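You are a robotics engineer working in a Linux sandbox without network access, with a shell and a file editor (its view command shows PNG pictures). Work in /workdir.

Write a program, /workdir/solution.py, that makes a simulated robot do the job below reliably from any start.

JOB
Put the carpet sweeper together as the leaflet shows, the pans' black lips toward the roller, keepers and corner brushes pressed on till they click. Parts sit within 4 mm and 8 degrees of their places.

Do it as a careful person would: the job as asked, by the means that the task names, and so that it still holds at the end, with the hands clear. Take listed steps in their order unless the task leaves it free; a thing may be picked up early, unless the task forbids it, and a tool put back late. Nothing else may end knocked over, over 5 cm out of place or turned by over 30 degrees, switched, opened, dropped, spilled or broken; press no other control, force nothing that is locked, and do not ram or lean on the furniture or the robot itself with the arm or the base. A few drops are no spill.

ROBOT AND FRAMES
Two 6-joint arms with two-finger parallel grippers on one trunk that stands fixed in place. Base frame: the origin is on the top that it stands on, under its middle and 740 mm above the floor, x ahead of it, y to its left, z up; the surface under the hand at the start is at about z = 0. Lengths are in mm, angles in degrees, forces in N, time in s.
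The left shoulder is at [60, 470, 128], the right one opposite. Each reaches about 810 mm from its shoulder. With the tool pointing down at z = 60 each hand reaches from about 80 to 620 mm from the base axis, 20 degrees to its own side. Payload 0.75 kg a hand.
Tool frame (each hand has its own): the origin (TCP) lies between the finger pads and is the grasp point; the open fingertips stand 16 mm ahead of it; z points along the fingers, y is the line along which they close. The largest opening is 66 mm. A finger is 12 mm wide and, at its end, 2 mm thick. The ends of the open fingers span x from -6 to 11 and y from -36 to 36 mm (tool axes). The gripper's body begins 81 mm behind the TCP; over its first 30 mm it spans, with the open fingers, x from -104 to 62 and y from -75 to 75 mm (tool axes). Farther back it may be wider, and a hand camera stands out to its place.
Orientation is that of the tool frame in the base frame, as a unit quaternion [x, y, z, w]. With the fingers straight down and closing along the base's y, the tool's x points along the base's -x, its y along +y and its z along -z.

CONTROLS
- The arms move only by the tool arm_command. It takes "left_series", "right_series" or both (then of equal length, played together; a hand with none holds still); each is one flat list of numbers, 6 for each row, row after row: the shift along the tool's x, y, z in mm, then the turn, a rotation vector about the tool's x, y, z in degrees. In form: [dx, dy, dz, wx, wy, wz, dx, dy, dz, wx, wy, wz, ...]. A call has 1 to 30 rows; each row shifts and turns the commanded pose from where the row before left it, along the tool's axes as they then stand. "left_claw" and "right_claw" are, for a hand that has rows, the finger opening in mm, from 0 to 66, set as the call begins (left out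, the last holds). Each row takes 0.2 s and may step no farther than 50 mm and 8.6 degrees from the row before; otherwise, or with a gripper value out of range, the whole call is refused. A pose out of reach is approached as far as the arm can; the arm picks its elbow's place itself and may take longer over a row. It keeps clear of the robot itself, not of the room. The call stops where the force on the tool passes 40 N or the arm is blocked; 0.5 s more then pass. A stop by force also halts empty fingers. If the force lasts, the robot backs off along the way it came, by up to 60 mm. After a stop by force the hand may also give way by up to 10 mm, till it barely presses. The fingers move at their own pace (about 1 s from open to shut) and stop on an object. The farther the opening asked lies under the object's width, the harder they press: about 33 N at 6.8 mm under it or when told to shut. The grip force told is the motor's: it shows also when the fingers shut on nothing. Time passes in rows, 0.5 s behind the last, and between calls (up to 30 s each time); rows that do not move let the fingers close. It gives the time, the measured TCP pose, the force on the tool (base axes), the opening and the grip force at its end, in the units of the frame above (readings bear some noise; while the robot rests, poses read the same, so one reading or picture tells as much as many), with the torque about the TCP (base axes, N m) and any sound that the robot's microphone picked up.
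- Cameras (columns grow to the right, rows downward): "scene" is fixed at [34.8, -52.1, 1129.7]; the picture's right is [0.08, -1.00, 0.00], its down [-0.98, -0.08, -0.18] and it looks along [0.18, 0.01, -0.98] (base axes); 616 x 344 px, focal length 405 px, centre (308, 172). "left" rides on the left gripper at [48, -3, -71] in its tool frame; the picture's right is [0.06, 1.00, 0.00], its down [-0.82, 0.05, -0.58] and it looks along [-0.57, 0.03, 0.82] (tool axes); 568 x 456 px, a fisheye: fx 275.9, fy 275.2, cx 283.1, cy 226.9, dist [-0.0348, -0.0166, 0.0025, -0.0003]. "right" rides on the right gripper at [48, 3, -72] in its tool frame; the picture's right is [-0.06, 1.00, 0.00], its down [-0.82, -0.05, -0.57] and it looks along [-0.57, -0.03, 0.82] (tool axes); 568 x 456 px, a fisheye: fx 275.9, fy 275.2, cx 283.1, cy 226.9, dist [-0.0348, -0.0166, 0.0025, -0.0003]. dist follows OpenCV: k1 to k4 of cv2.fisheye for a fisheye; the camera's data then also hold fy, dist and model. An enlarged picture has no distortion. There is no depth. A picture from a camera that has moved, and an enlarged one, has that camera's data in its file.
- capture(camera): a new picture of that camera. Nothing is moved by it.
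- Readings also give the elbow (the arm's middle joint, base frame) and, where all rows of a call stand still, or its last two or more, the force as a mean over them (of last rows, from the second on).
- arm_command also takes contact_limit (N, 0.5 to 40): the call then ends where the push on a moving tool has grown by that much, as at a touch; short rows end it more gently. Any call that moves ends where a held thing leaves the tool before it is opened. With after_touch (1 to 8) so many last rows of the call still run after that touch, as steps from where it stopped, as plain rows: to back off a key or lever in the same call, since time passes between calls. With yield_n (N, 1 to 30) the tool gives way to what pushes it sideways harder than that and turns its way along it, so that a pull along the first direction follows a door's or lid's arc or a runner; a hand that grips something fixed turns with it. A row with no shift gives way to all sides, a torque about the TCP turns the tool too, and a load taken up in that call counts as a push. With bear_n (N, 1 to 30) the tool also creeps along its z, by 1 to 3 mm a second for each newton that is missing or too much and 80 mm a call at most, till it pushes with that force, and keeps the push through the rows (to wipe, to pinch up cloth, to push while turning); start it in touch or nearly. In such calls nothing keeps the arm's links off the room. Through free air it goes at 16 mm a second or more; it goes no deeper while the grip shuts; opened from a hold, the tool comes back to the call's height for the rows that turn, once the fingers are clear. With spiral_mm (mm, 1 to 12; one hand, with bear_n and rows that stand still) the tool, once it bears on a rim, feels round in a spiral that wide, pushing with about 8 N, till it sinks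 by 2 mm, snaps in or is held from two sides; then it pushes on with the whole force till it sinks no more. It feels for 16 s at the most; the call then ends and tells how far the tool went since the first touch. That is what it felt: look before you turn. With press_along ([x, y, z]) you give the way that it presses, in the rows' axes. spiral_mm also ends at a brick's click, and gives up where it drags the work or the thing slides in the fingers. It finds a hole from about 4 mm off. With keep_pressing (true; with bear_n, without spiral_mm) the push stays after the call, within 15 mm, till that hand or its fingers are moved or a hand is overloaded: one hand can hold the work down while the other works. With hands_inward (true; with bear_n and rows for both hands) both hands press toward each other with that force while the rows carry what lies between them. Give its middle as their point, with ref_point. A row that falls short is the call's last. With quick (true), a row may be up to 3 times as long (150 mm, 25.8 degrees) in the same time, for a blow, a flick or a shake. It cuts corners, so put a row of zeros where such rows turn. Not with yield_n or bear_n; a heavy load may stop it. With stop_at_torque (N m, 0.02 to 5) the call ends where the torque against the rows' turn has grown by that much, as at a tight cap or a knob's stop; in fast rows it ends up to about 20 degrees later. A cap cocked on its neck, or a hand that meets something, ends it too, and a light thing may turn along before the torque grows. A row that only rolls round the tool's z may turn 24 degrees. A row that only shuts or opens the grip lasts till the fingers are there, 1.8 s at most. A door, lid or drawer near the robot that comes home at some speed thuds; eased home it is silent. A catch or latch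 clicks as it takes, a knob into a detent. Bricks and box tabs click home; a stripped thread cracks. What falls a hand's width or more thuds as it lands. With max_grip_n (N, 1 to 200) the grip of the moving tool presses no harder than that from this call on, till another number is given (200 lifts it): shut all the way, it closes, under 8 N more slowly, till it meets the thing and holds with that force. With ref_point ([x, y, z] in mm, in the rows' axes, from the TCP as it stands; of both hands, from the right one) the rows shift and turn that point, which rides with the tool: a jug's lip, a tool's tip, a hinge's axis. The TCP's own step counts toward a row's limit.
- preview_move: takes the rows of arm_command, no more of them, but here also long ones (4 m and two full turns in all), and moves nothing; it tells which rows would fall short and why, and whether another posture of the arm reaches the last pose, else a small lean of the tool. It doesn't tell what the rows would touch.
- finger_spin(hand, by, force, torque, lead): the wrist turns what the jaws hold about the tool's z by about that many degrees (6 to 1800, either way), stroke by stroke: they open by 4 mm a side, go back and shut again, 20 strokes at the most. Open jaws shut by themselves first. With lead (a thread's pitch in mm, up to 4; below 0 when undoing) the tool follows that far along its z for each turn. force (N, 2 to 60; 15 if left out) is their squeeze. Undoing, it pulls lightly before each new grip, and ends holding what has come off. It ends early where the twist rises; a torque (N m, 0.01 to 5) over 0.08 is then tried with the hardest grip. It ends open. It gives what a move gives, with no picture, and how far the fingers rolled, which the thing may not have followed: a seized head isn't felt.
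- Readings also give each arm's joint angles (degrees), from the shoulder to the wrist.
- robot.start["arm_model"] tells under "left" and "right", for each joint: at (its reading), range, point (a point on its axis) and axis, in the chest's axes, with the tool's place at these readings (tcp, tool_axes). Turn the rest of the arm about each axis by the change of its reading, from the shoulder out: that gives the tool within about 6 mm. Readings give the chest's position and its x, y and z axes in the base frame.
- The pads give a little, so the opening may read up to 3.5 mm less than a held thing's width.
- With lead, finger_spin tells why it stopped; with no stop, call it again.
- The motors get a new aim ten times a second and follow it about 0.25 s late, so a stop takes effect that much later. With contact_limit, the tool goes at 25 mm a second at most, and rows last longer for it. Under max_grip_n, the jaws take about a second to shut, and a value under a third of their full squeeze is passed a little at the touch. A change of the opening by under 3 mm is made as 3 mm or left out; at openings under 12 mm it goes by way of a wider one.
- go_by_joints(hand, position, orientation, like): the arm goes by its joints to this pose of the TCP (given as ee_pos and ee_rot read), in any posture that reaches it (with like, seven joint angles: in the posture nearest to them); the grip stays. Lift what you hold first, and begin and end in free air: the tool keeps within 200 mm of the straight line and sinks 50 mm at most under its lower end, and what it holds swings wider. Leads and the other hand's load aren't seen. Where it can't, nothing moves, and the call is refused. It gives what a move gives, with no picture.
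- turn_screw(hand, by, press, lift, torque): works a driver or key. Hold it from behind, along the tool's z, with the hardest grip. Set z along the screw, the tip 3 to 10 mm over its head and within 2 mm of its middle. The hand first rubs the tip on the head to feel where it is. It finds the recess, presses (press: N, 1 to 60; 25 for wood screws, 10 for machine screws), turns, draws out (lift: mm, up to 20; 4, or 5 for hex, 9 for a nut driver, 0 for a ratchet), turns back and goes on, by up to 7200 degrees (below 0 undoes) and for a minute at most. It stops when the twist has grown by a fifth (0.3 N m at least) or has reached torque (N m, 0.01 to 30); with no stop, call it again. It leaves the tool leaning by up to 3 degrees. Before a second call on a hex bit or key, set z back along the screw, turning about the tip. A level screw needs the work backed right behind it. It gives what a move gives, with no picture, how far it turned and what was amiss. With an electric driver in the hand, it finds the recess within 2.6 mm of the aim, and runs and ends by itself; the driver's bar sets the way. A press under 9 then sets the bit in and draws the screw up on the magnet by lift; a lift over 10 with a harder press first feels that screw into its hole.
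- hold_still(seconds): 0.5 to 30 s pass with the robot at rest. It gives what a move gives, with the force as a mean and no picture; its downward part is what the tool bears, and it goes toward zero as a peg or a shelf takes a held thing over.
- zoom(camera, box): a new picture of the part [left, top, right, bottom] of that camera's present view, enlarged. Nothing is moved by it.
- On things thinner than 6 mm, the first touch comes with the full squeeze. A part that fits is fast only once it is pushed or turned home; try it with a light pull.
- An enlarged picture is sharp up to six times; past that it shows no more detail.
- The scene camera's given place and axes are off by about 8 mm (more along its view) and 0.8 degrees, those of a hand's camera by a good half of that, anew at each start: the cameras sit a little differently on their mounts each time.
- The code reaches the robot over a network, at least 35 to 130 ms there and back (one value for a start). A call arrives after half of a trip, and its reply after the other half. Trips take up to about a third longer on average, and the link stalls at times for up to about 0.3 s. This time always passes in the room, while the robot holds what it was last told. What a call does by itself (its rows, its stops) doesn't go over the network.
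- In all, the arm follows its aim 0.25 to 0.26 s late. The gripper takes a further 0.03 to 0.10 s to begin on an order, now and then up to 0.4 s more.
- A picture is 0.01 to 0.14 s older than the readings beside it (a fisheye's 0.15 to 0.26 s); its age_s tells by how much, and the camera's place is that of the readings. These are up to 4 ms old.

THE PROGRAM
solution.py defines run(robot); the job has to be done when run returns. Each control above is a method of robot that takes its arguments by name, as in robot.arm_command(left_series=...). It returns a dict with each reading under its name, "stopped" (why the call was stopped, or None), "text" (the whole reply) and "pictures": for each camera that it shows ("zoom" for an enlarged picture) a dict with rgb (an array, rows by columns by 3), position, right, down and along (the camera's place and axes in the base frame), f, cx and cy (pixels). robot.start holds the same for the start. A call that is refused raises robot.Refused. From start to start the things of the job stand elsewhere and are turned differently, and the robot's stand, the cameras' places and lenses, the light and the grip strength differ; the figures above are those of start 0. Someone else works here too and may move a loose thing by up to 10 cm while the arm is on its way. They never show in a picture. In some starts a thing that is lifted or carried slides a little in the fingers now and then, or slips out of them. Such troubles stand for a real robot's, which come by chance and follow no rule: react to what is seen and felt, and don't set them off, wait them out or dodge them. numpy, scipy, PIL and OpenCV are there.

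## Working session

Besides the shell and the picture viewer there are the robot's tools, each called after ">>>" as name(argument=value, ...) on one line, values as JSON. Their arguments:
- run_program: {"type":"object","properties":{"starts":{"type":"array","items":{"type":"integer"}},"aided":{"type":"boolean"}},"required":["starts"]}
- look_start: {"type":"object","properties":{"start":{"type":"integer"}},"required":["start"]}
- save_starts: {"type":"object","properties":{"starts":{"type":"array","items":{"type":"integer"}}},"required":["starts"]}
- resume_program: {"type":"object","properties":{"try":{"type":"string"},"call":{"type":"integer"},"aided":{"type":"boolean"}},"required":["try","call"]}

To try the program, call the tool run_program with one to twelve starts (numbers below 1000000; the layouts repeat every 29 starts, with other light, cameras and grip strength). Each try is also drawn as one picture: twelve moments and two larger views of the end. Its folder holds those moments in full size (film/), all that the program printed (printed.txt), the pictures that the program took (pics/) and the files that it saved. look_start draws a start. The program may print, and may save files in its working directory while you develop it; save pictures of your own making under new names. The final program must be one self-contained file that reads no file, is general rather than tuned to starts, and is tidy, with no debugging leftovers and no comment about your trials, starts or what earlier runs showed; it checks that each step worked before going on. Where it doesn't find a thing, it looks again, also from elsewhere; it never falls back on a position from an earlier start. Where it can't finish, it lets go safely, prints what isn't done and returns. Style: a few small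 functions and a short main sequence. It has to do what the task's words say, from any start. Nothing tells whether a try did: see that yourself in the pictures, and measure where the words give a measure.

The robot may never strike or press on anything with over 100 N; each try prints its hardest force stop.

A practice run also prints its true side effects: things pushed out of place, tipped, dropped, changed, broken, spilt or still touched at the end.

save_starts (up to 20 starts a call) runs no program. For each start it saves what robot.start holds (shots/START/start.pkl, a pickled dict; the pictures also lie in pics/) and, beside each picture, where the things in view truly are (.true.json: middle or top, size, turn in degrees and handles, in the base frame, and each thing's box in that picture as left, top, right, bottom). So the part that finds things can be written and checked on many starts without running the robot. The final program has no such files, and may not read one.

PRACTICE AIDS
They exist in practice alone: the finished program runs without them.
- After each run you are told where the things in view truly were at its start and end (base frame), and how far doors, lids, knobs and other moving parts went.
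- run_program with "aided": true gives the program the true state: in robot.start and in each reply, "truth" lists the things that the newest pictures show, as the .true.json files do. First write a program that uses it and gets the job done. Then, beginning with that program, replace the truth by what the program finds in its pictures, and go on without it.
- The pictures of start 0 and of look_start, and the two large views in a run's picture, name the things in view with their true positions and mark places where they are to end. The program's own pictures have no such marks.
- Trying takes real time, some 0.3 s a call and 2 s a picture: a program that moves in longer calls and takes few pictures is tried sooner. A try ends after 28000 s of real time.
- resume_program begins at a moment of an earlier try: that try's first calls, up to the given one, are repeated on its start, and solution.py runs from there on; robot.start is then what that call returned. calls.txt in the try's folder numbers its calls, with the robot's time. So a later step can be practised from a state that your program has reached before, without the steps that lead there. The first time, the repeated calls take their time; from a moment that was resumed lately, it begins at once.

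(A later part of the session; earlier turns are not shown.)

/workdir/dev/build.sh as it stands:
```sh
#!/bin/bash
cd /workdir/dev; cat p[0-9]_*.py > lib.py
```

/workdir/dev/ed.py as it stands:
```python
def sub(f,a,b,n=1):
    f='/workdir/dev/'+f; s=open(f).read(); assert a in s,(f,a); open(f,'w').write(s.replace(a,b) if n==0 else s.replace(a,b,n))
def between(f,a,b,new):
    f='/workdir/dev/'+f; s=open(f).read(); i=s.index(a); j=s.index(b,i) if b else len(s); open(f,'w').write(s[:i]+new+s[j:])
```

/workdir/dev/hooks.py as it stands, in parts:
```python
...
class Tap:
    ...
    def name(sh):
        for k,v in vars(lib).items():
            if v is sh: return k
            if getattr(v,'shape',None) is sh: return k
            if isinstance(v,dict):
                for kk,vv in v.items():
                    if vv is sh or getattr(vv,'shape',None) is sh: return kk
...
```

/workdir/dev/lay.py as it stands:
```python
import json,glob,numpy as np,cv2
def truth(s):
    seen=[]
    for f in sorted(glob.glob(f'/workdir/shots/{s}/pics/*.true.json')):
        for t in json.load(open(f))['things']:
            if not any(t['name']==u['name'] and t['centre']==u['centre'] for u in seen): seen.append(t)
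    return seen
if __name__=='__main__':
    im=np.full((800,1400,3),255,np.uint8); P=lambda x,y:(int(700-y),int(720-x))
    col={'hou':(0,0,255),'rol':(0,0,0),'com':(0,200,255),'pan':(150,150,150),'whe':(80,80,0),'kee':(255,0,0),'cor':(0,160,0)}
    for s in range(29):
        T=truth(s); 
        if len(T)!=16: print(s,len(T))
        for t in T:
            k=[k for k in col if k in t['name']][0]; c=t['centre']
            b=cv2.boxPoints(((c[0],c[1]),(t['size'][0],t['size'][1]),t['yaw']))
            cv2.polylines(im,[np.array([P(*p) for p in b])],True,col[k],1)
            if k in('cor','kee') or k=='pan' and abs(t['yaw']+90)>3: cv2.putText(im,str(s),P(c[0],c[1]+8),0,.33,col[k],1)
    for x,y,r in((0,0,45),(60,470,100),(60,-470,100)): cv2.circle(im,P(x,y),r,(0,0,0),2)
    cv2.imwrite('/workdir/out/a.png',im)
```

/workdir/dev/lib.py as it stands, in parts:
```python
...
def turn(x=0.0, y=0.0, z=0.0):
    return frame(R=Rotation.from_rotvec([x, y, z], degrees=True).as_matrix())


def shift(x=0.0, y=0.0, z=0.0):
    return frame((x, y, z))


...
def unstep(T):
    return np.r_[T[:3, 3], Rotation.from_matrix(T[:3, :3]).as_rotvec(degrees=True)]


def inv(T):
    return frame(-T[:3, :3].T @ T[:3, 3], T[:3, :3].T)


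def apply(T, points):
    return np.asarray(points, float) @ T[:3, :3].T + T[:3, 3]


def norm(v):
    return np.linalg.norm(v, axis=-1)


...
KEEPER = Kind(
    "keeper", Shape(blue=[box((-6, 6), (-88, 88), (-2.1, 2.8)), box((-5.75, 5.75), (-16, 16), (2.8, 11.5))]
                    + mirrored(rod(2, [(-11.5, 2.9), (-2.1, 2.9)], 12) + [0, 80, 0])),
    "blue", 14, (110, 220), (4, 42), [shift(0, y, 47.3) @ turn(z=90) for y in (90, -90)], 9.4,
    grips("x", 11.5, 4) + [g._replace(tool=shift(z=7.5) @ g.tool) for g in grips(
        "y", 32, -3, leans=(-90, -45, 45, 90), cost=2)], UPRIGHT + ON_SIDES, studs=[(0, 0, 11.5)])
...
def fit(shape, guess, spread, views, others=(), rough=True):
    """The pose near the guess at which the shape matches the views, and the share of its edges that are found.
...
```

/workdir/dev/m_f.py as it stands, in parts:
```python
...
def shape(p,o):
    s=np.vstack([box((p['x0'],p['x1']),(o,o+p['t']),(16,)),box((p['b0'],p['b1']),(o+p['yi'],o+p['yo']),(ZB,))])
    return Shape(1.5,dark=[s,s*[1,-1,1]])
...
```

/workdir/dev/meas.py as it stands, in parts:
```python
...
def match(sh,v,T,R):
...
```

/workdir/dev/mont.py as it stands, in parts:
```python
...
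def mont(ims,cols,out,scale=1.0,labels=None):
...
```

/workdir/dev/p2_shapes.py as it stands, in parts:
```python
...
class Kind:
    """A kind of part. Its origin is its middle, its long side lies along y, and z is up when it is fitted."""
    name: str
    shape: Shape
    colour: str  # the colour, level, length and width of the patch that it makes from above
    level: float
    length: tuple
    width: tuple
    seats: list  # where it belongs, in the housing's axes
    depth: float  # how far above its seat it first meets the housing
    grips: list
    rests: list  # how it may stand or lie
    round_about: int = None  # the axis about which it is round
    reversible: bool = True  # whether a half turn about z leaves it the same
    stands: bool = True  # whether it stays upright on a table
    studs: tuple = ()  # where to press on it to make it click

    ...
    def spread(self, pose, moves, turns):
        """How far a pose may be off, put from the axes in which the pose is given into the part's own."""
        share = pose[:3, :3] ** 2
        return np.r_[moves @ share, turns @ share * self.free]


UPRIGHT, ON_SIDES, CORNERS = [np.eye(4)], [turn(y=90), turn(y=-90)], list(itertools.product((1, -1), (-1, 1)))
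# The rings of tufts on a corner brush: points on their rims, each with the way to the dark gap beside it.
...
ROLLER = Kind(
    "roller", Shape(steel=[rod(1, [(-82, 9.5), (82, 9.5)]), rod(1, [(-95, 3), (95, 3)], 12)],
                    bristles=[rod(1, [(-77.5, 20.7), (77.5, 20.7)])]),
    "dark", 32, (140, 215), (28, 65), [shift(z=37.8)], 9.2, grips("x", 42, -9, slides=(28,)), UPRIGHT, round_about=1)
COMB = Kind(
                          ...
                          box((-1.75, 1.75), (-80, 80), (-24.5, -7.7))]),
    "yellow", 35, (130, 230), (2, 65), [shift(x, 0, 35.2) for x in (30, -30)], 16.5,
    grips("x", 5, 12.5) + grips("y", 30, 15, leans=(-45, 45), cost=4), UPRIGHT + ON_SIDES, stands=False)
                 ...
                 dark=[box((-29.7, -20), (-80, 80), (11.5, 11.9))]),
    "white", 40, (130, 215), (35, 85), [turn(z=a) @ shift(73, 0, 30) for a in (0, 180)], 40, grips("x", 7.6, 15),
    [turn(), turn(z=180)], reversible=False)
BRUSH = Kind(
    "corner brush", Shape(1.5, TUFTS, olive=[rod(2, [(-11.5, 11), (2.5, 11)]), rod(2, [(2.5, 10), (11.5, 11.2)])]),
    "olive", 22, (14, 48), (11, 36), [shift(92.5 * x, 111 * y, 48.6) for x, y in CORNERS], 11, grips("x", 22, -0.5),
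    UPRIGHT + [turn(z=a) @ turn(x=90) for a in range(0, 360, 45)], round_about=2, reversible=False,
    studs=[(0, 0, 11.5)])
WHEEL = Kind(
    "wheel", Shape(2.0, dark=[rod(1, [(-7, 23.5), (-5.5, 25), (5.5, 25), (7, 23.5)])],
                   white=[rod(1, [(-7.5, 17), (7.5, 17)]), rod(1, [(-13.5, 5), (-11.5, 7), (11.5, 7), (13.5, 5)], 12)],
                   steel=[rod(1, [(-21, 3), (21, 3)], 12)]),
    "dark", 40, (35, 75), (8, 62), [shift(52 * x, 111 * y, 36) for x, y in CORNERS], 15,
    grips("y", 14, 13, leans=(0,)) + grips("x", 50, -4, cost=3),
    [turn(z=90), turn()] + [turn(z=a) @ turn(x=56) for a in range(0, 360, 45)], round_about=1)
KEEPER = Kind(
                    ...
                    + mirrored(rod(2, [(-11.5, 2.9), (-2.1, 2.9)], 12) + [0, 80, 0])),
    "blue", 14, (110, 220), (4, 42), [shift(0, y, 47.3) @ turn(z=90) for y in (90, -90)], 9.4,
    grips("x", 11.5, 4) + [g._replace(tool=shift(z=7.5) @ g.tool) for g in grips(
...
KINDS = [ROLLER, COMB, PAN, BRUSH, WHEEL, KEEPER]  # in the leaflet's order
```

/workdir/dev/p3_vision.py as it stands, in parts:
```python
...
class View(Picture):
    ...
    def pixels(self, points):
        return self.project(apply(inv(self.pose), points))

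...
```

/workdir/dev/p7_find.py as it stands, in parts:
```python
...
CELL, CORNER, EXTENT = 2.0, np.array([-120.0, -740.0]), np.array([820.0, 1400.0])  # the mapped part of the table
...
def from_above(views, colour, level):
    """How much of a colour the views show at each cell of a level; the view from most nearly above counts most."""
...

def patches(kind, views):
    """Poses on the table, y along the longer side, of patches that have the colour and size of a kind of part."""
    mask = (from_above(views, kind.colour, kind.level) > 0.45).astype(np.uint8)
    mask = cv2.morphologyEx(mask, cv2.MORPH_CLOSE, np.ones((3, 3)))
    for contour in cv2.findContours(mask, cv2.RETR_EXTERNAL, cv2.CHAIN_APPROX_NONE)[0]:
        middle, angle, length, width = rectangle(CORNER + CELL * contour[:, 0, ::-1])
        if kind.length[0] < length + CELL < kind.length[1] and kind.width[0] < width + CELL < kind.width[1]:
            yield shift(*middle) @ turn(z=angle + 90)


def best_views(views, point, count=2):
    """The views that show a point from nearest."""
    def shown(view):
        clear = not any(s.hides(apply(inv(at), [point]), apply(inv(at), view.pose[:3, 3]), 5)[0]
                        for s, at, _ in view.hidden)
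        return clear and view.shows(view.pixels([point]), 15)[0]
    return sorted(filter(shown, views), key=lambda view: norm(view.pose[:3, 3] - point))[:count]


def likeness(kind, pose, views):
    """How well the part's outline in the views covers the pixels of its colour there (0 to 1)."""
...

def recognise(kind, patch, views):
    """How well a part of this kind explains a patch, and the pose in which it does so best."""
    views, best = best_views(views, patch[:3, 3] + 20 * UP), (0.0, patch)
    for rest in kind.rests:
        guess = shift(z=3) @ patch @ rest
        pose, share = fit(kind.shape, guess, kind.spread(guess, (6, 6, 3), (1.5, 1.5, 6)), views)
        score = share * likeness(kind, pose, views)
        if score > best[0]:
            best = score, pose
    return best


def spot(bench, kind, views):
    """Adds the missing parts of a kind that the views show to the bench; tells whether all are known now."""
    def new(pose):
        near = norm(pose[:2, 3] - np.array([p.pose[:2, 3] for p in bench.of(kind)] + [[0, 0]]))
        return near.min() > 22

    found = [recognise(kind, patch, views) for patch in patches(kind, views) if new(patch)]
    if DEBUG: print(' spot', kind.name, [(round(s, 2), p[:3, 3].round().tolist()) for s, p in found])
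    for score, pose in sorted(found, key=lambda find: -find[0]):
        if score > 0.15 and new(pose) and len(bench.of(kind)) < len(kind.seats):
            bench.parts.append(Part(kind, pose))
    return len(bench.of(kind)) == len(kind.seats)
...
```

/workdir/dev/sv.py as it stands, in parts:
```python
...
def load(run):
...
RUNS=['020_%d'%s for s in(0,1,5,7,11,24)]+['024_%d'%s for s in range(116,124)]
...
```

```bash
cd /workdir/dev; export OMP_NUM_THREADS=1 OPENBLAS_NUM_THREADS=1; python - <<'E'
from ed import *
between('p7_find.py','def patches(','def best_views','''def footprint(kind, pose, half=56):
    """A filter that answers to the patch of colour which a part in this pose makes from above."""
    mask = np.zeros((2 * half + 1,) * 2, np.uint8)
    for points in itertools.compress(kind.shape.solids, kind.shape.paints == kind.colour):
        outline = cv2.convexHull((8 * (apply(pose, points)[:, 1::-1] / CELL + half)).astype(np.int32))
        cv2.fillConvexPoly(mask, outline, 1, shift=3)
    ring = cv2.dilate(mask, np.ones((9, 9))) - mask
    return mask / mask.sum() - ring / ring.sum()


def patches(kind, colours):
    """Where a map of its colour looks like a kind of part, clearest first: for each place the poses to try."""
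    answers, yaws = [], range(0, 180, 5 if kind.long else 20)
    for rest in kind.rests:
        answers.append(np.array([cv2.filter2D(colours, -1, footprint(kind, turn(z=yaw) @ rest)) for yaw in yaws]))
    best = np.max([answer.max(0) for answer in answers], 0)
    peaks = np.argwhere((best == ndimage.maximum_filter(best, 21)) & (best > 0.15))
    for cell in sorted(peaks, key=lambda cell: -best[tuple(cell)]):
        poses = [(answer[:, cell[0], cell[1]], rest) for answer, rest in zip(answers, kind.rests)]
        yield best[tuple(cell)], [shift(*CORNER + CELL * cell) @ turn(z=yaws[answer.argmax()] + flip) @ rest for answer, rest in poses for flip in (0, 180)]


''')
between('p7_find.py','def recognise(','def spot','''def recognise(kind, guesses, views):
    """How well a part of this kind explains a patch, and the pose in which it does so best."""
    views, best = best_views(views, guesses[0][:3, 3]), (0.0, guesses[0])
    for guess in guesses:
        guess = shift(z=3) @ guess
        pose, share = fit(kind.shape, guess, kind.spread(guess, (6, 6, 3), (1.5, 1.5, 6)), views)
        score = share * likeness(kind, pose, views)
        if score > best[0]:
            best = score, pose
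    return best


''')
sub('p2_shapes.py','''    length: tuple
    width: tuple
''','''    long: bool
''')
sub('p2_shapes.py','"dark", 32, (140, 215), (28, 65),','"bristles", 32, True,')
sub('p2_shapes.py','"yellow", 35, (130, 230), (2, 65),','"yellow", 35, True,')
sub('p2_shapes.py','"white", 40, (130, 215), (35, 85),','"white", 40, True,')
sub('p2_shapes.py','"olive", 22, (14, 48), (11, 36),','"olive", 18, False,')
sub('p2_shapes.py','"dark", 40, (35, 75), (8, 62),','"dark", 36, False,')
sub('p2_shapes.py','"blue", 14, (110, 220), (4, 42),','"blue", 14, True,')
sub('p2_shapes.py','[turn(), turn(z=180)], reversible','UPRIGHT, reversible')
sub('p2_shapes.py','UPRIGHT + [turn(z=a) @ turn(x=90) for a in range(0, 360, 45)]','UPRIGHT + [turn(x=90)]')
sub('p2_shapes.py','[turn(z=90), turn()] + [turn(z=a) @ turn(x=56) for a in range(0, 360, 45)]','UPRIGHT + [turn(x=56)]')
sub('p2_shapes.py','[turn(y=90), turn(y=-90)]','[turn(y=90)]')
sub('p2_shapes.py','111 * y, 48.6','111 * y, 49.2')
E
./build.sh; cat > t29.py <<'E'
from sv import *
import itertools
for r in sys.argv[1:] or RUNS:
    b,views,T=load(r); print(r)
    for k in KINDS:
        t0=time.time(); out=[]; ts=[t for t in T if t['kind'] is k]; got=set()
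        for resp,guesses in itertools.islice(patches(k,from_above(views,k.colour,k.level).astype(np.float32)),len(ts)+3):
            s,P=recognise(k,guesses,views); d=[P[:3,3]-t['at'] for t in ts]; i=int(np.argmin(norm(np.array(d))))
            if norm(d[i])<12: got.add(i); out.append(f'{resp:.2f}/{s:.2f}'+(f'{d[i].round()}' if norm(d[i])>3 else '')+('' if P[2,2]>.95 or k is ROLLER or k is WHEEL and abs(P[2,1])<.2 else 'TILT'))
            else: out.append(f'({resp:.2f}/{s:.2f} {P[0,3]:.0f},{P[1,3]:.0f})')
        print('  ',k.name[:4],' '.join(out),'MISSING' if len(got)<len(ts) else '',round(time.time()-t0))
E
(python t29.py 020_0 020_5 020_7 > /tmp/a.txt &  python t29.py 020_24 024_118 024_119 > /tmp/b.txt; wait; cat /tmp/a.txt /tmp/b.txt)
```

```text
020_0
   roll 0.70/0.69[-5.  2. -7.] (0.38/0.33 133,-525) (0.33/0.27 -53,445) (0.33/0.27 110,529)  4
   comb 0.61/0.60[-5.  1. -2.] 0.59/0.63[-4. -0. -0.]  4
   pan 0.54/0.53 0.54/0.55[2. 1. 2.] (0.52/0.10 685,-178) (0.44/0.14 626,-177) (0.44/0.15 614,198)  4
   corn 0.80/0.71[ 3. -2.  3.] 0.80/0.62[ 3. -1.  2.] 0.74/0.72[ 1. -1.  3.] 0.63/0.65 (0.44/0.30 351,294) (0.44/0.14 395,230) (0.43/0.15 353,374)  4
   whee 0.50/0.41[2. 0. 3.] (0.49/0.29 466,250) 0.47/0.37[ 2. -1.  4.] (0.46/0.26 464,348) 0.44/0.42 (0.42/0.25 464,300) (0.42/0.27 465,249) MISSING 6
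   keep 0.65/0.63[-5. -3.  4.] 0.63/0.59  5
020_5
   roll 0.66/0.69[ 2. -2. -4.] (0.36/0.29 124,-527) (0.34/0.27 -17,-448) (0.33/0.28 -15,449)  3
   comb 0.65/0.58[ 0. -1. -4.] 0.60/0.70  5
   pan 0.68/0.47[-4. -2.  0.] 0.56/0.51 (0.49/0.10 678,-199) (0.46/0.10 651,175) (0.46/0.27 478,-268)  4
   corn 0.75/0.66[-3. -1. -4.] 0.73/0.53[-2.  3.  3.] 0.73/0.58 0.69/0.44[-5. -2. -1.] (0.44/0.21 398,302) (0.43/0.18 365,371) (0.43/0.12 403,219)  4
   whee 0.54/0.34 0.48/0.34[-3.  1.  1.] (0.48/0.29 472,240) (0.47/0.24 473,355) 0.46/0.38[-5.  1.  2.] 0.42/0.36 (0.42/0.27 472,286)  6
   keep 0.64/0.39 0.60/0.40[2. 2. 3.]  4
020_7
   roll 0.67/0.72[-4.  1. -7.] (0.37/0.15 -31,449) (0.33/0.33 31,-382) (0.33/0.26 122,-412)  3
   comb 0.66/0.64[-4.  0.  1.] 0.57/0.71[-3.  1. -1.]  4
   pan 0.58/0.37[ 3. -2.  1.] 0.47/0.45[3. 1. 0.] (0.42/0.21 616,225) (0.40/0.08 673,-120) (0.40/0.12 630,224)  4
   corn 0.78/0.62[5. 1. 1.] 0.72/0.49[ 5. -2. -0.] 0.68/0.45[ 0. -3.  1.] 0.57/0.60 (0.48/0.15 395,425) (0.46/0.21 361,339) (0.46/0.14 360,432)  4
   whee (0.52/0.05 211,-34) 0.50/0.37 0.49/0.38[ 3. -0.  2.] (0.47/0.29 465,301) (0.46/0.09 510,-573) (0.46/0.23 480,391) 0.44/0.36[ 4. -1.  1.] MISSING 6
   keep 0.71/0.64 0.66/0.56  4
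020_24
   roll 0.65/0.68[ 0. -3. -7.] (0.37/0.40 128,-525) (0.36/0.25 -21,444) (0.33/0.12 -28,-440)  3
   comb (0.70/0.64 404,197) 0.60/0.70[-0. -2. -2.] MISSING 4
   pan 0.48/0.33[-4. -3. -0.] 0.47/0.33[-7. -1.  5.] (0.44/0.10 649,-290) (0.44/0.07 488,632) (0.43/0.16 624,-287)  4
   corn 0.77/0.64[-1.  4.  5.] 0.73/0.58[-3. -3.  1.] 0.72/0.59[-5. -2.  0.] 0.69/0.63 (0.47/0.30 400,196) (0.45/0.22 400,278) (0.45/0.24 361,272)  4
   whee 0.57/0.37 0.53/0.37 0.53/0.29[-2. -5. -2.] 0.49/0.37[-3.  0.  2.] (0.47/0.27 471,146) (0.44/0.30 472,260) (0.43/0.20 -44,394)  6
   keep 0.77/0.67 0.72/0.55[ 1. -3.  6.]  4
024_118
   roll 0.66/0.79[-4.  2. -6.] (0.37/0.20 -14,445) (0.35/0.34 126,-524) (0.33/0.40 16,-393)  3
   comb 0.66/0.66[-4. -0. -1.] 0.64/0.72[-4.  1.  0.]  4
   pan 0.56/0.48[ 2. -2. -0.] 0.47/0.35[3. 2. 1.] (0.41/0.08 691,184) (0.40/0.10 452,654) (0.40/0.06 676,-189)  4
   corn 0.83/0.75[ 3. -1. -1.] 0.73/0.68 0.73/0.63[ 3.  2. -3.] 0.69/0.71 (0.44/0.20 394,225) (0.44/0.19 351,302) (0.43/0.25 395,373)  4
   whee 0.55/0.39 0.51/0.41 (0.47/0.28 465,244) (0.43/0.24 460,356) 0.42/0.42 0.42/0.43 (0.42/0.13 469,-431)  6
   keep 0.71/0.64[-3. -2.  2.] 0.70/0.60[-2. -4.  3.]  4
024_119
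   roll 0.67/0.81[-1.  1. -5.] (0.37/0.30 125,-527) (0.36/0.22 -31,451) (0.36/0.27 124,526)  3
   comb 0.70/0.66 0.64/0.68  4
   pan 0.55/0.49 0.53/0.52 (0.45/0.04 674,-183) (0.44/0.09 695,176) (0.43/0.16 621,174)  4
   corn 0.72/0.59[ 4. -1.  1.] 0.72/0.69 0.70/0.68[ 3. -2. -1.] 0.65/0.65[ 3. -2.  1.] (0.44/0.16 356,217) (0.43/0.18 359,303) (0.43/0.19 406,375)  5
   whee 0.51/0.35 (0.49/0.28 470,238) 0.49/0.34 (0.45/0.27 473,355) 0.45/0.40[ 3. -1.  1.] (0.43/0.18 -55,406) 0.42/0.41  6
   keep 0.74/0.33 0.24/0.34TILT (0.22/0.12 386,140)  4
```

```bash
cd /workdir/dev; export OMP_NUM_THREADS=1 OPENBLAS_NUM_THREADS=1; python - <<'E'
from sv import *
import lay
b,views,T=load('024_119'); t=[t for t in T if t['kind'] is KEEPER and t['centre'][2]<8][0]; print(t, unstep(b.housing), apply(inv(b.housing),t['at']))
for s in(3,32,28): print([(t['centre'],t['yaw'],t['tilt']) for t in lay.truth(s) if 'keeper' in t['name']])
ims=[]
for v in best_views(views,t['at'],4):
    u,w=v.pixels([t['at']])[0]; ims.append(cv2.resize(cv2.getRectSubPix(v.rgb[...,::-1].copy(),(200,200),(float(u),float(w))),None,fx=2,fy=2,interpolation=cv2.INTER_CUBIC))
mont(ims[:3],3,'/workdir/out/a.png',1)
E
```

```text
{'name': 'axle keeper', 'centre': [311.0, 140.0, 6.0], 'size': [12.0, 176.0, 23.0], 'yaw': -86.0, 'tilt': 90, 'foot_top_z': [0.0, 12.0], 'at': array([312.71, 138.43,   6.  ]), 'kind': Kind(name='keeper', shape=<lib.Shape object at 0x7f68f5723b50>, colour='blue', level=14, long=True, seats=[array([[ 0. , -1. ,  0. ,  0. ],
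       [ 1. ,  0. ,  0. , 90. ],
       [ 0. ,  0. ,  1. , 47.3],
       [ 0. ,  0. ,  0. ,  1. ]]), array([[  0. ,  -1. ,   0. ,   0. ],
       [  1. ,   0. ,   0. , -90. ],
       [  0. ,   0. ,   1. ,  47.3],
       [  0. ,   0. ,   0. ,   1. ]])], depth=9.4, grips=[Grip(tool=array([[ -0.  ,  -1.  ,   0.  ,  -0.  ],
       [ -0.64,   0.  ,   0.77, -10.01],
       [ -0.77,   0.  ,  -0.64,  20.8 ],
       [  0.  ,   0.  ,   0.  ,   1.  ]]), width=11.5, cost=0.0), Grip(tool=array([[-0.  , -1.  ,  0.  , -0.  ],
       [-0.77,  0.  ,  0.64, -7.6 ],
       [-0.64,  0.  , -0.77, 21.72],
       [ 0.  ,  0.  ,  0.  ,  1.  ]]), width=11.5, cost=0.0), Grip(tool=array([[-0.  , -1.  ,  0.  , -0.  ],
       [-0.87,  0.  ,  0.5 , -4.97],
       [-0.5 ,  0.  , -0.87, 22.11],
       [ 0.  ,  0.  ,  0.  ,  1.  ]]), width=11.5, cost=0.0), Grip(tool=array([[-0.  , -1.  ,  0.  , -0.  ],
       [-0.94,  0.  ,  0.34, -2.18],
       [-0.34,  0.  , -0.94, 21.94],
       [ 0.  ,  0.  ,  0.  ,  1.  ]]), width=11.5, cost=0.0), Grip(tool=array([[-0.  , -1.  ,  0.  ,  0.  ],
       [-0.98,  0.  ,  0.17,  0.67],
       [-0.17,  0.  , -0.98, 21.23],
       [ 0.  ,  0.  ,  0.  ,  1.  ]]), width=11.5, cost=0.0), Grip(tool=array([[-0. , -1. ,  0. ,  0. ],
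       [-1. ,  0. ,  0. ,  3.5],
       [-0. ,  0. , -1. , 20. ],
       [ 0. ,  0. ,  0. ,  1. ]]), width=11.5, cost=0.0), Grip(tool=array([[-0.  , -1.  , -0.  ,  0.  ],
       [-0.98,  0.  , -0.17,  6.23],
       [ 0.17,  0.  , -0.98, 20.02],
       [ 0.  ,  0.  ,  0.  ,  1.  ]]), width=11.5, cost=0.0), Grip(tool=array([[-0.  , -1.  , -0.  ,  0.  ],
       [-0.94,  0.  , -0.34,  8.76],
       [ 0.34,  0.  , -0.94, 19.55],
       [ 0.  ,  0.  ,  0.  ,  1.  ]]), width=11.5, cost=0.0), Grip(tool=array([[-0.  , -1.  , -0.  ,  0.  ],
       [-0.87,  0.  , -0.5 , 11.03],
       [ 0.5 ,  0.  , -0.87, 18.61],
       [ 0.  ,  0.  ,  0.  ,  1.  ]]), width=11.5, cost=0.0), Grip(tool=array([[-0.  , -1.  , -0.  ,  0.  ],
       [-0.77,  0.  , -0.64, 12.97],
       [ 0.64,  0.  , -0.77, 17.22],
       [ 0.  ,  0.  ,  0.  ,  1.  ]]), width=11.5, cost=0.0), Grip(tool=array([[-0.  , -1.  , -0.  ,  0.  ],
       [-0.64,  0.  , -0.77, 14.51],
       [ 0.77,  0.  , -0.64, 15.43],
       [ 0.  ,  0.  ,  0.  ,  1.  ]]), width=11.5, cost=0.0), Grip(tool=array([[ 0.  ,  1.  , -0.  ,  0.  ],
       [ 0.64, -0.  , -0.77, 10.01],
       [-0.77,  0.  , -0.64, 20.8 ],
       [ 0.  ,  0.  ,  0.  ,  1.  ]]), width=11.5, cost=0.0), Grip(tool=array([[ 0.  ,  1.  , -0.  ,  0.  ],
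       [ 0.77, -0.  , -0.64,  7.6 ],
       [-0.64,  0.  , -0.77, 21.72],
       [ 0.  ,  0.  ,  0.  ,  1.  ]]), width=11.5, cost=0.0), Grip(tool=array([[ 0.  ,  1.  , -0.  ,  0.  ],
       [ 0.87, -0.  , -0.5 ,  4.97],
       [-0.5 ,  0.  , -0.87, 22.11],
       [ 0.  ,  0.  ,  0.  ,  1.  ]]), width=11.5, cost=0.0), Grip(tool=array([[ 0.  ,  1.  , -0.  ,  0.  ],
       [ 0.94, -0.  , -0.34,  2.18],
       [-0.34,  0.  , -0.94, 21.94],
       [ 0.  ,  0.  ,  0.  ,  1.  ]]), width=11.5, cost=0.0), Grip(tool=array([[ 0.  ,  1.  , -0.  , -0.  ],
       [ 0.98, -0.  , -0.17, -0.67],
       [-0.17,  0.  , -0.98, 21.23],
       [ 0.  ,  0.  ,  0.  ,  1.  ]]), width=11.5, cost=0.0), Grip(tool=array([[ 0. ,  1. , -0. , -0. ],
       [ 1. , -0. , -0. , -3.5],
       [-0. ,  0. , -1. , 20. ],
       [ 0. ,  0. ,  0. ,  1. ]]), width=11.5, cost=0.0), Grip(tool=array([[ 0.  ,  1.  ,  0.  , -0.  ],
       [ 0.98, -0.  ,  0.17, -6.23],
       [ 0.17,  0.  , -0.98, 20.02],
       [ 0.  ,  0.  ,  0.  ,  1.  ]]), width=11.5, cost=0.0), Grip(tool=array([[ 0.  ,  1.  ,  0.  , -0.  ],
       [ 0.94, -0.  ,  0.34, -8.76],
       [ 0.34,  0.  , -0.94, 19.55],
       [ 0.  ,  0.  ,  0.  ,  1.  ]]), width=11.5, cost=0.0), Grip(tool=array([[  0.  ,   1.  ,   0.  ,  -0.  ],
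       [  0.87,  -0.  ,   0.5 , -11.03],
       [  0.5 ,   0.  ,  -0.87,  18.61],
       [  0.  ,   0.  ,   0.  ,   1.  ]]), width=11.5, cost=0.0), Grip(tool=array([[  0.  ,   1.  ,   0.  ,  -0.  ],
       [  0.77,  -0.  ,   0.64, -12.97],
       [  0.64,   0.  ,  -0.77,  17.22],
       [  0.  ,   0.  ,   0.  ,   1.  ]]), width=11.5, cost=0.0), Grip(tool=array([[  0.  ,   1.  ,   0.  ,  -0.  ],
       [  0.64,  -0.  ,   0.77, -14.51],
       [  0.77,   0.  ,  -0.64,  15.43],
       [  0.  ,   0.  ,   0.  ,   1.  ]]), width=11.5, cost=0.0), Grip(tool=array([[ -0.,   0.,   1., -16.],
       [  0.,   1.,   0.,   0.],
       [ -1.,   0.,  -0.,  13.],
       [  0.,   0.,   0.,   1.]]), width=32, cost=2), Grip(tool=array([[-0.71,  0.  ,  0.71, -8.84],
       [ 0.  ,  1.  ,  0.  ,  0.  ],
       [-0.71,  0.  , -0.71, 21.82],
       [ 0.  ,  0.  ,  0.  ,  1.  ]]), width=32, cost=2), Grip(tool=array([[-0.71,  0.  , -0.71, 13.79],
       [ 0.  ,  1.  ,  0.  ,  0.  ],
       [ 0.71,  0.  , -0.71, 16.87],
       [ 0.  ,  0.  ,  0.  ,  1.  ]]), width=32, cost=2), Grip(tool=array([[-0.,  0., -1., 16.],
       [ 0.,  1.,  0.,  0.],
       [ 1.,  0., -0.,  6.],
       [ 0.,  0.,  0.,  1.]]), width=32, cost=2), Grip(tool=array([[ 0., -0., -1., 16.],
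       [-0., -1.,  0., -0.],
       [-1.,  0., -0., 13.],
       [ 0.,  0.,  0.,  1.]]), width=32, cost=2), Grip(tool=array([[ 0.71, -0.  , -0.71,  8.84],
       [-0.  , -1.  ,  0.  , -0.  ],
       [-0.71,  0.  , -0.71, 21.82],
       [ 0.  ,  0.  ,  0.  ,  1.  ]]), width=32, cost=2), Grip(tool=array([[  0.71,  -0.  ,   0.71, -13.79],
       [ -0.  ,  -1.  ,  -0.  ,   0.  ],
       [  0.71,   0.  ,  -0.71,  16.87],
       [  0.  ,   0.  ,   0.  ,   1.  ]]), width=32, cost=2), Grip(tool=array([[  0.,  -0.,   1., -16.],
       [ -0.,  -1.,  -0.,   0.],
       [  1.,   0.,  -0.,   6.],
       [  0.,   0.,   0.,   1.]]), width=32, cost=2)], rests=[array([[ 1. ,  0. ,  0. ,  0. ],
       [ 0. ,  1. ,  0. ,  0. ],
       [ 0. ,  0. ,  1. , 11.5],
       [ 0. ,  0. ,  0. ,  1. ]]), array([[ 0.,  0.,  1.,  0.],
       [ 0.,  1.,  0.,  0.],
       [-1.,  0.,  0.,  6.],
       [ 0.,  0.,  0.,  1.]])], round_about=None, reversible=True, stands=True, studs=[(0, 0, 11.5)])} [328.53  -5.7    0.     0.     0.     2.53] [ -9.44 144.69   6.  ]
[([311.0, 140.0, 6.0], -86.0, 90), ([215.0, 346.0, 15.0], 139.0, 1)]
[([311.0, 140.0, 6.0], -86.0, 90), ([215.0, 346.0, 15.0], 139.0, 1)]
[([170.0, 351.0, 6.0], 175.0, 90), ([251.0, 350.0, 18.0], 0.0, 0)]
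```

View /workdir/out/a.png

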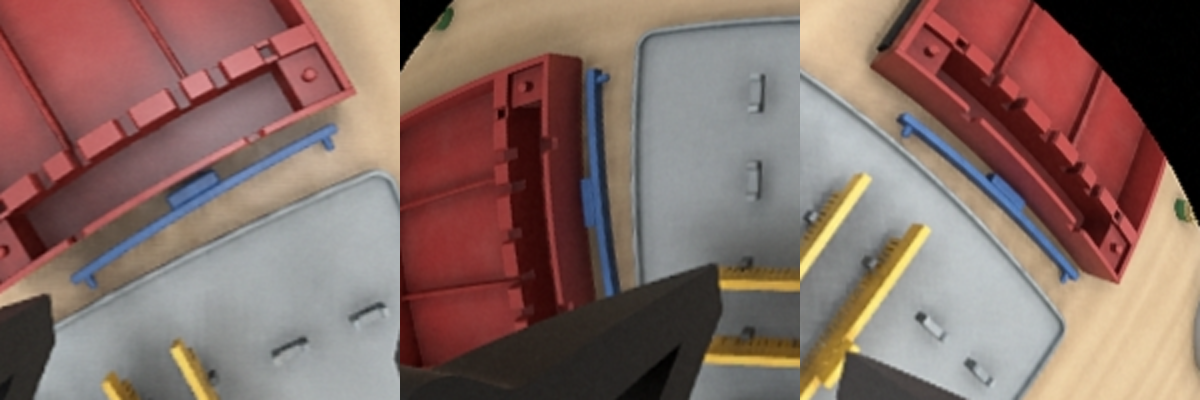

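```bash
cd /workdir/dev; cat > st.py <<'E'
# st.py RUNGLOB : statistics of the debug lines by kind
import glob,sys,re,collections,numpy as np
D=collections.defaultdict(list)
for f in sorted(glob.glob(f'/workdir/runs/{sys.argv[1]}*/out.txt')):
    kind=None; prev=None
    for l in open(f):
        m=re.match(r'(roller|comb|pan|corner brush|wheel|keeper) \d',l)
        if m: kind=m[1]
        m=re.match(r'  (held|part|housing|grip) ([\d.]+) ([\d.]+)?',l)
        if m and kind:
            D[kind,m[1]].append(float(m[2]))
            if m[1]=='part': D[kind,'like'].append(float(m[3]))
for k in sorted(D): print(k,len(D[k]),np.percentile(D[k],[0,3,10,50,100]).round(2))
E
python st.py 020_; grep -h -B1 -A3 "slipped\|not where\|been moved\|not between" ../runs/020_start{0,1,5,7,11}/out.txt | cut -c1-150 | head -70
```

```text
('comb', 'grip') 26 [0.   2.85 3.8  3.9  8.7 ]
('comb', 'held') 113 [0.34 0.44 0.65 0.92 0.99]
('comb', 'housing') 123 [0.4  0.63 0.76 0.93 1.  ]
('comb', 'like') 97 [0.51 0.53 0.54 0.8  0.9 ]
('comb', 'part') 97 [0.31 0.51 0.62 0.97 1.  ]
('corner brush', 'grip') 13 [ 0.    0.    4.04 20.6  20.9 ]
('corner brush', 'held') 46 [0.5  0.63 0.8  0.89 0.99]
('corner brush', 'housing') 55 [0.28 0.45 0.52 0.85 1.  ]
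('corner brush', 'like') 49 [0.25 0.26 0.29 0.37 0.51]
('corner brush', 'part') 49 [0.82 0.82 0.84 0.9  1.  ]
('keeper', 'grip') 3 [10.8  10.82 10.86 11.1  11.2 ]
('keeper', 'held') 9 [0.82 0.85 0.91 0.94 0.97]
('keeper', 'housing') 10 [0.75 0.77 0.8  0.94 1.  ]
('keeper', 'like') 12 [0.84 0.84 0.84 0.88 0.92]
('keeper', 'part') 12 [0.95 0.96 0.97 0.98 1.  ]
('pan', 'grip') 6 [6.9 6.9 6.9 6.9 7. ]
('pan', 'held') 32 [0.75 0.76 0.79 0.92 0.99]
('pan', 'housing') 38 [0.64 0.7  0.86 0.96 1.  ]
('pan', 'like') 24 [0.33 0.34 0.42 0.6  0.77]
('pan', 'part') 24 [0.89 0.89 0.89 0.97 1.  ]
('roller', 'grip') 14 [36.5  36.77 37.2  39.25 41.1 ]
('roller', 'held') 40 [0.58 0.61 0.63 0.7  0.83]
('roller', 'housing') 36 [0.66 0.86 0.88 0.93 0.97]
('roller', 'like') 51 [0.48 0.66 0.69 0.73 0.8 ]
('roller', 'part') 51 [0.37 0.62 0.66 0.79 0.92]
('wheel', 'grip') 6 [14.  14.  14.  14.  14.1]
('wheel', 'held') 15 [0.66 0.67 0.7  0.74 0.84]
('wheel', 'housing') 16 [0.85 0.85 0.86 0.9  0.94]
('wheel', 'like') 24 [0.56 0.56 0.56 0.63 0.77]
('wheel', 'part') 24 [0.65 0.66 0.69 0.73 0.8 ]
  part 0.49 0.57 [ 0.7  0.1  0.  -0.  -0.4 -0.3]
comb: the comb has been moved; looking again
 spot comb [(np.float32(0.53), [368.0, -13.0, 30.0])]
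 spot comb []
 spot comb []
--
  part 0.31 0.54 [-9.2 -0.3  0.1  0.2  0.1  1.4]
comb: the comb is not where it was; looking again
 spot comb [(np.float32(0.34), [347.0, 15.0, 6.0])]
 spot comb []
 spot comb []
```

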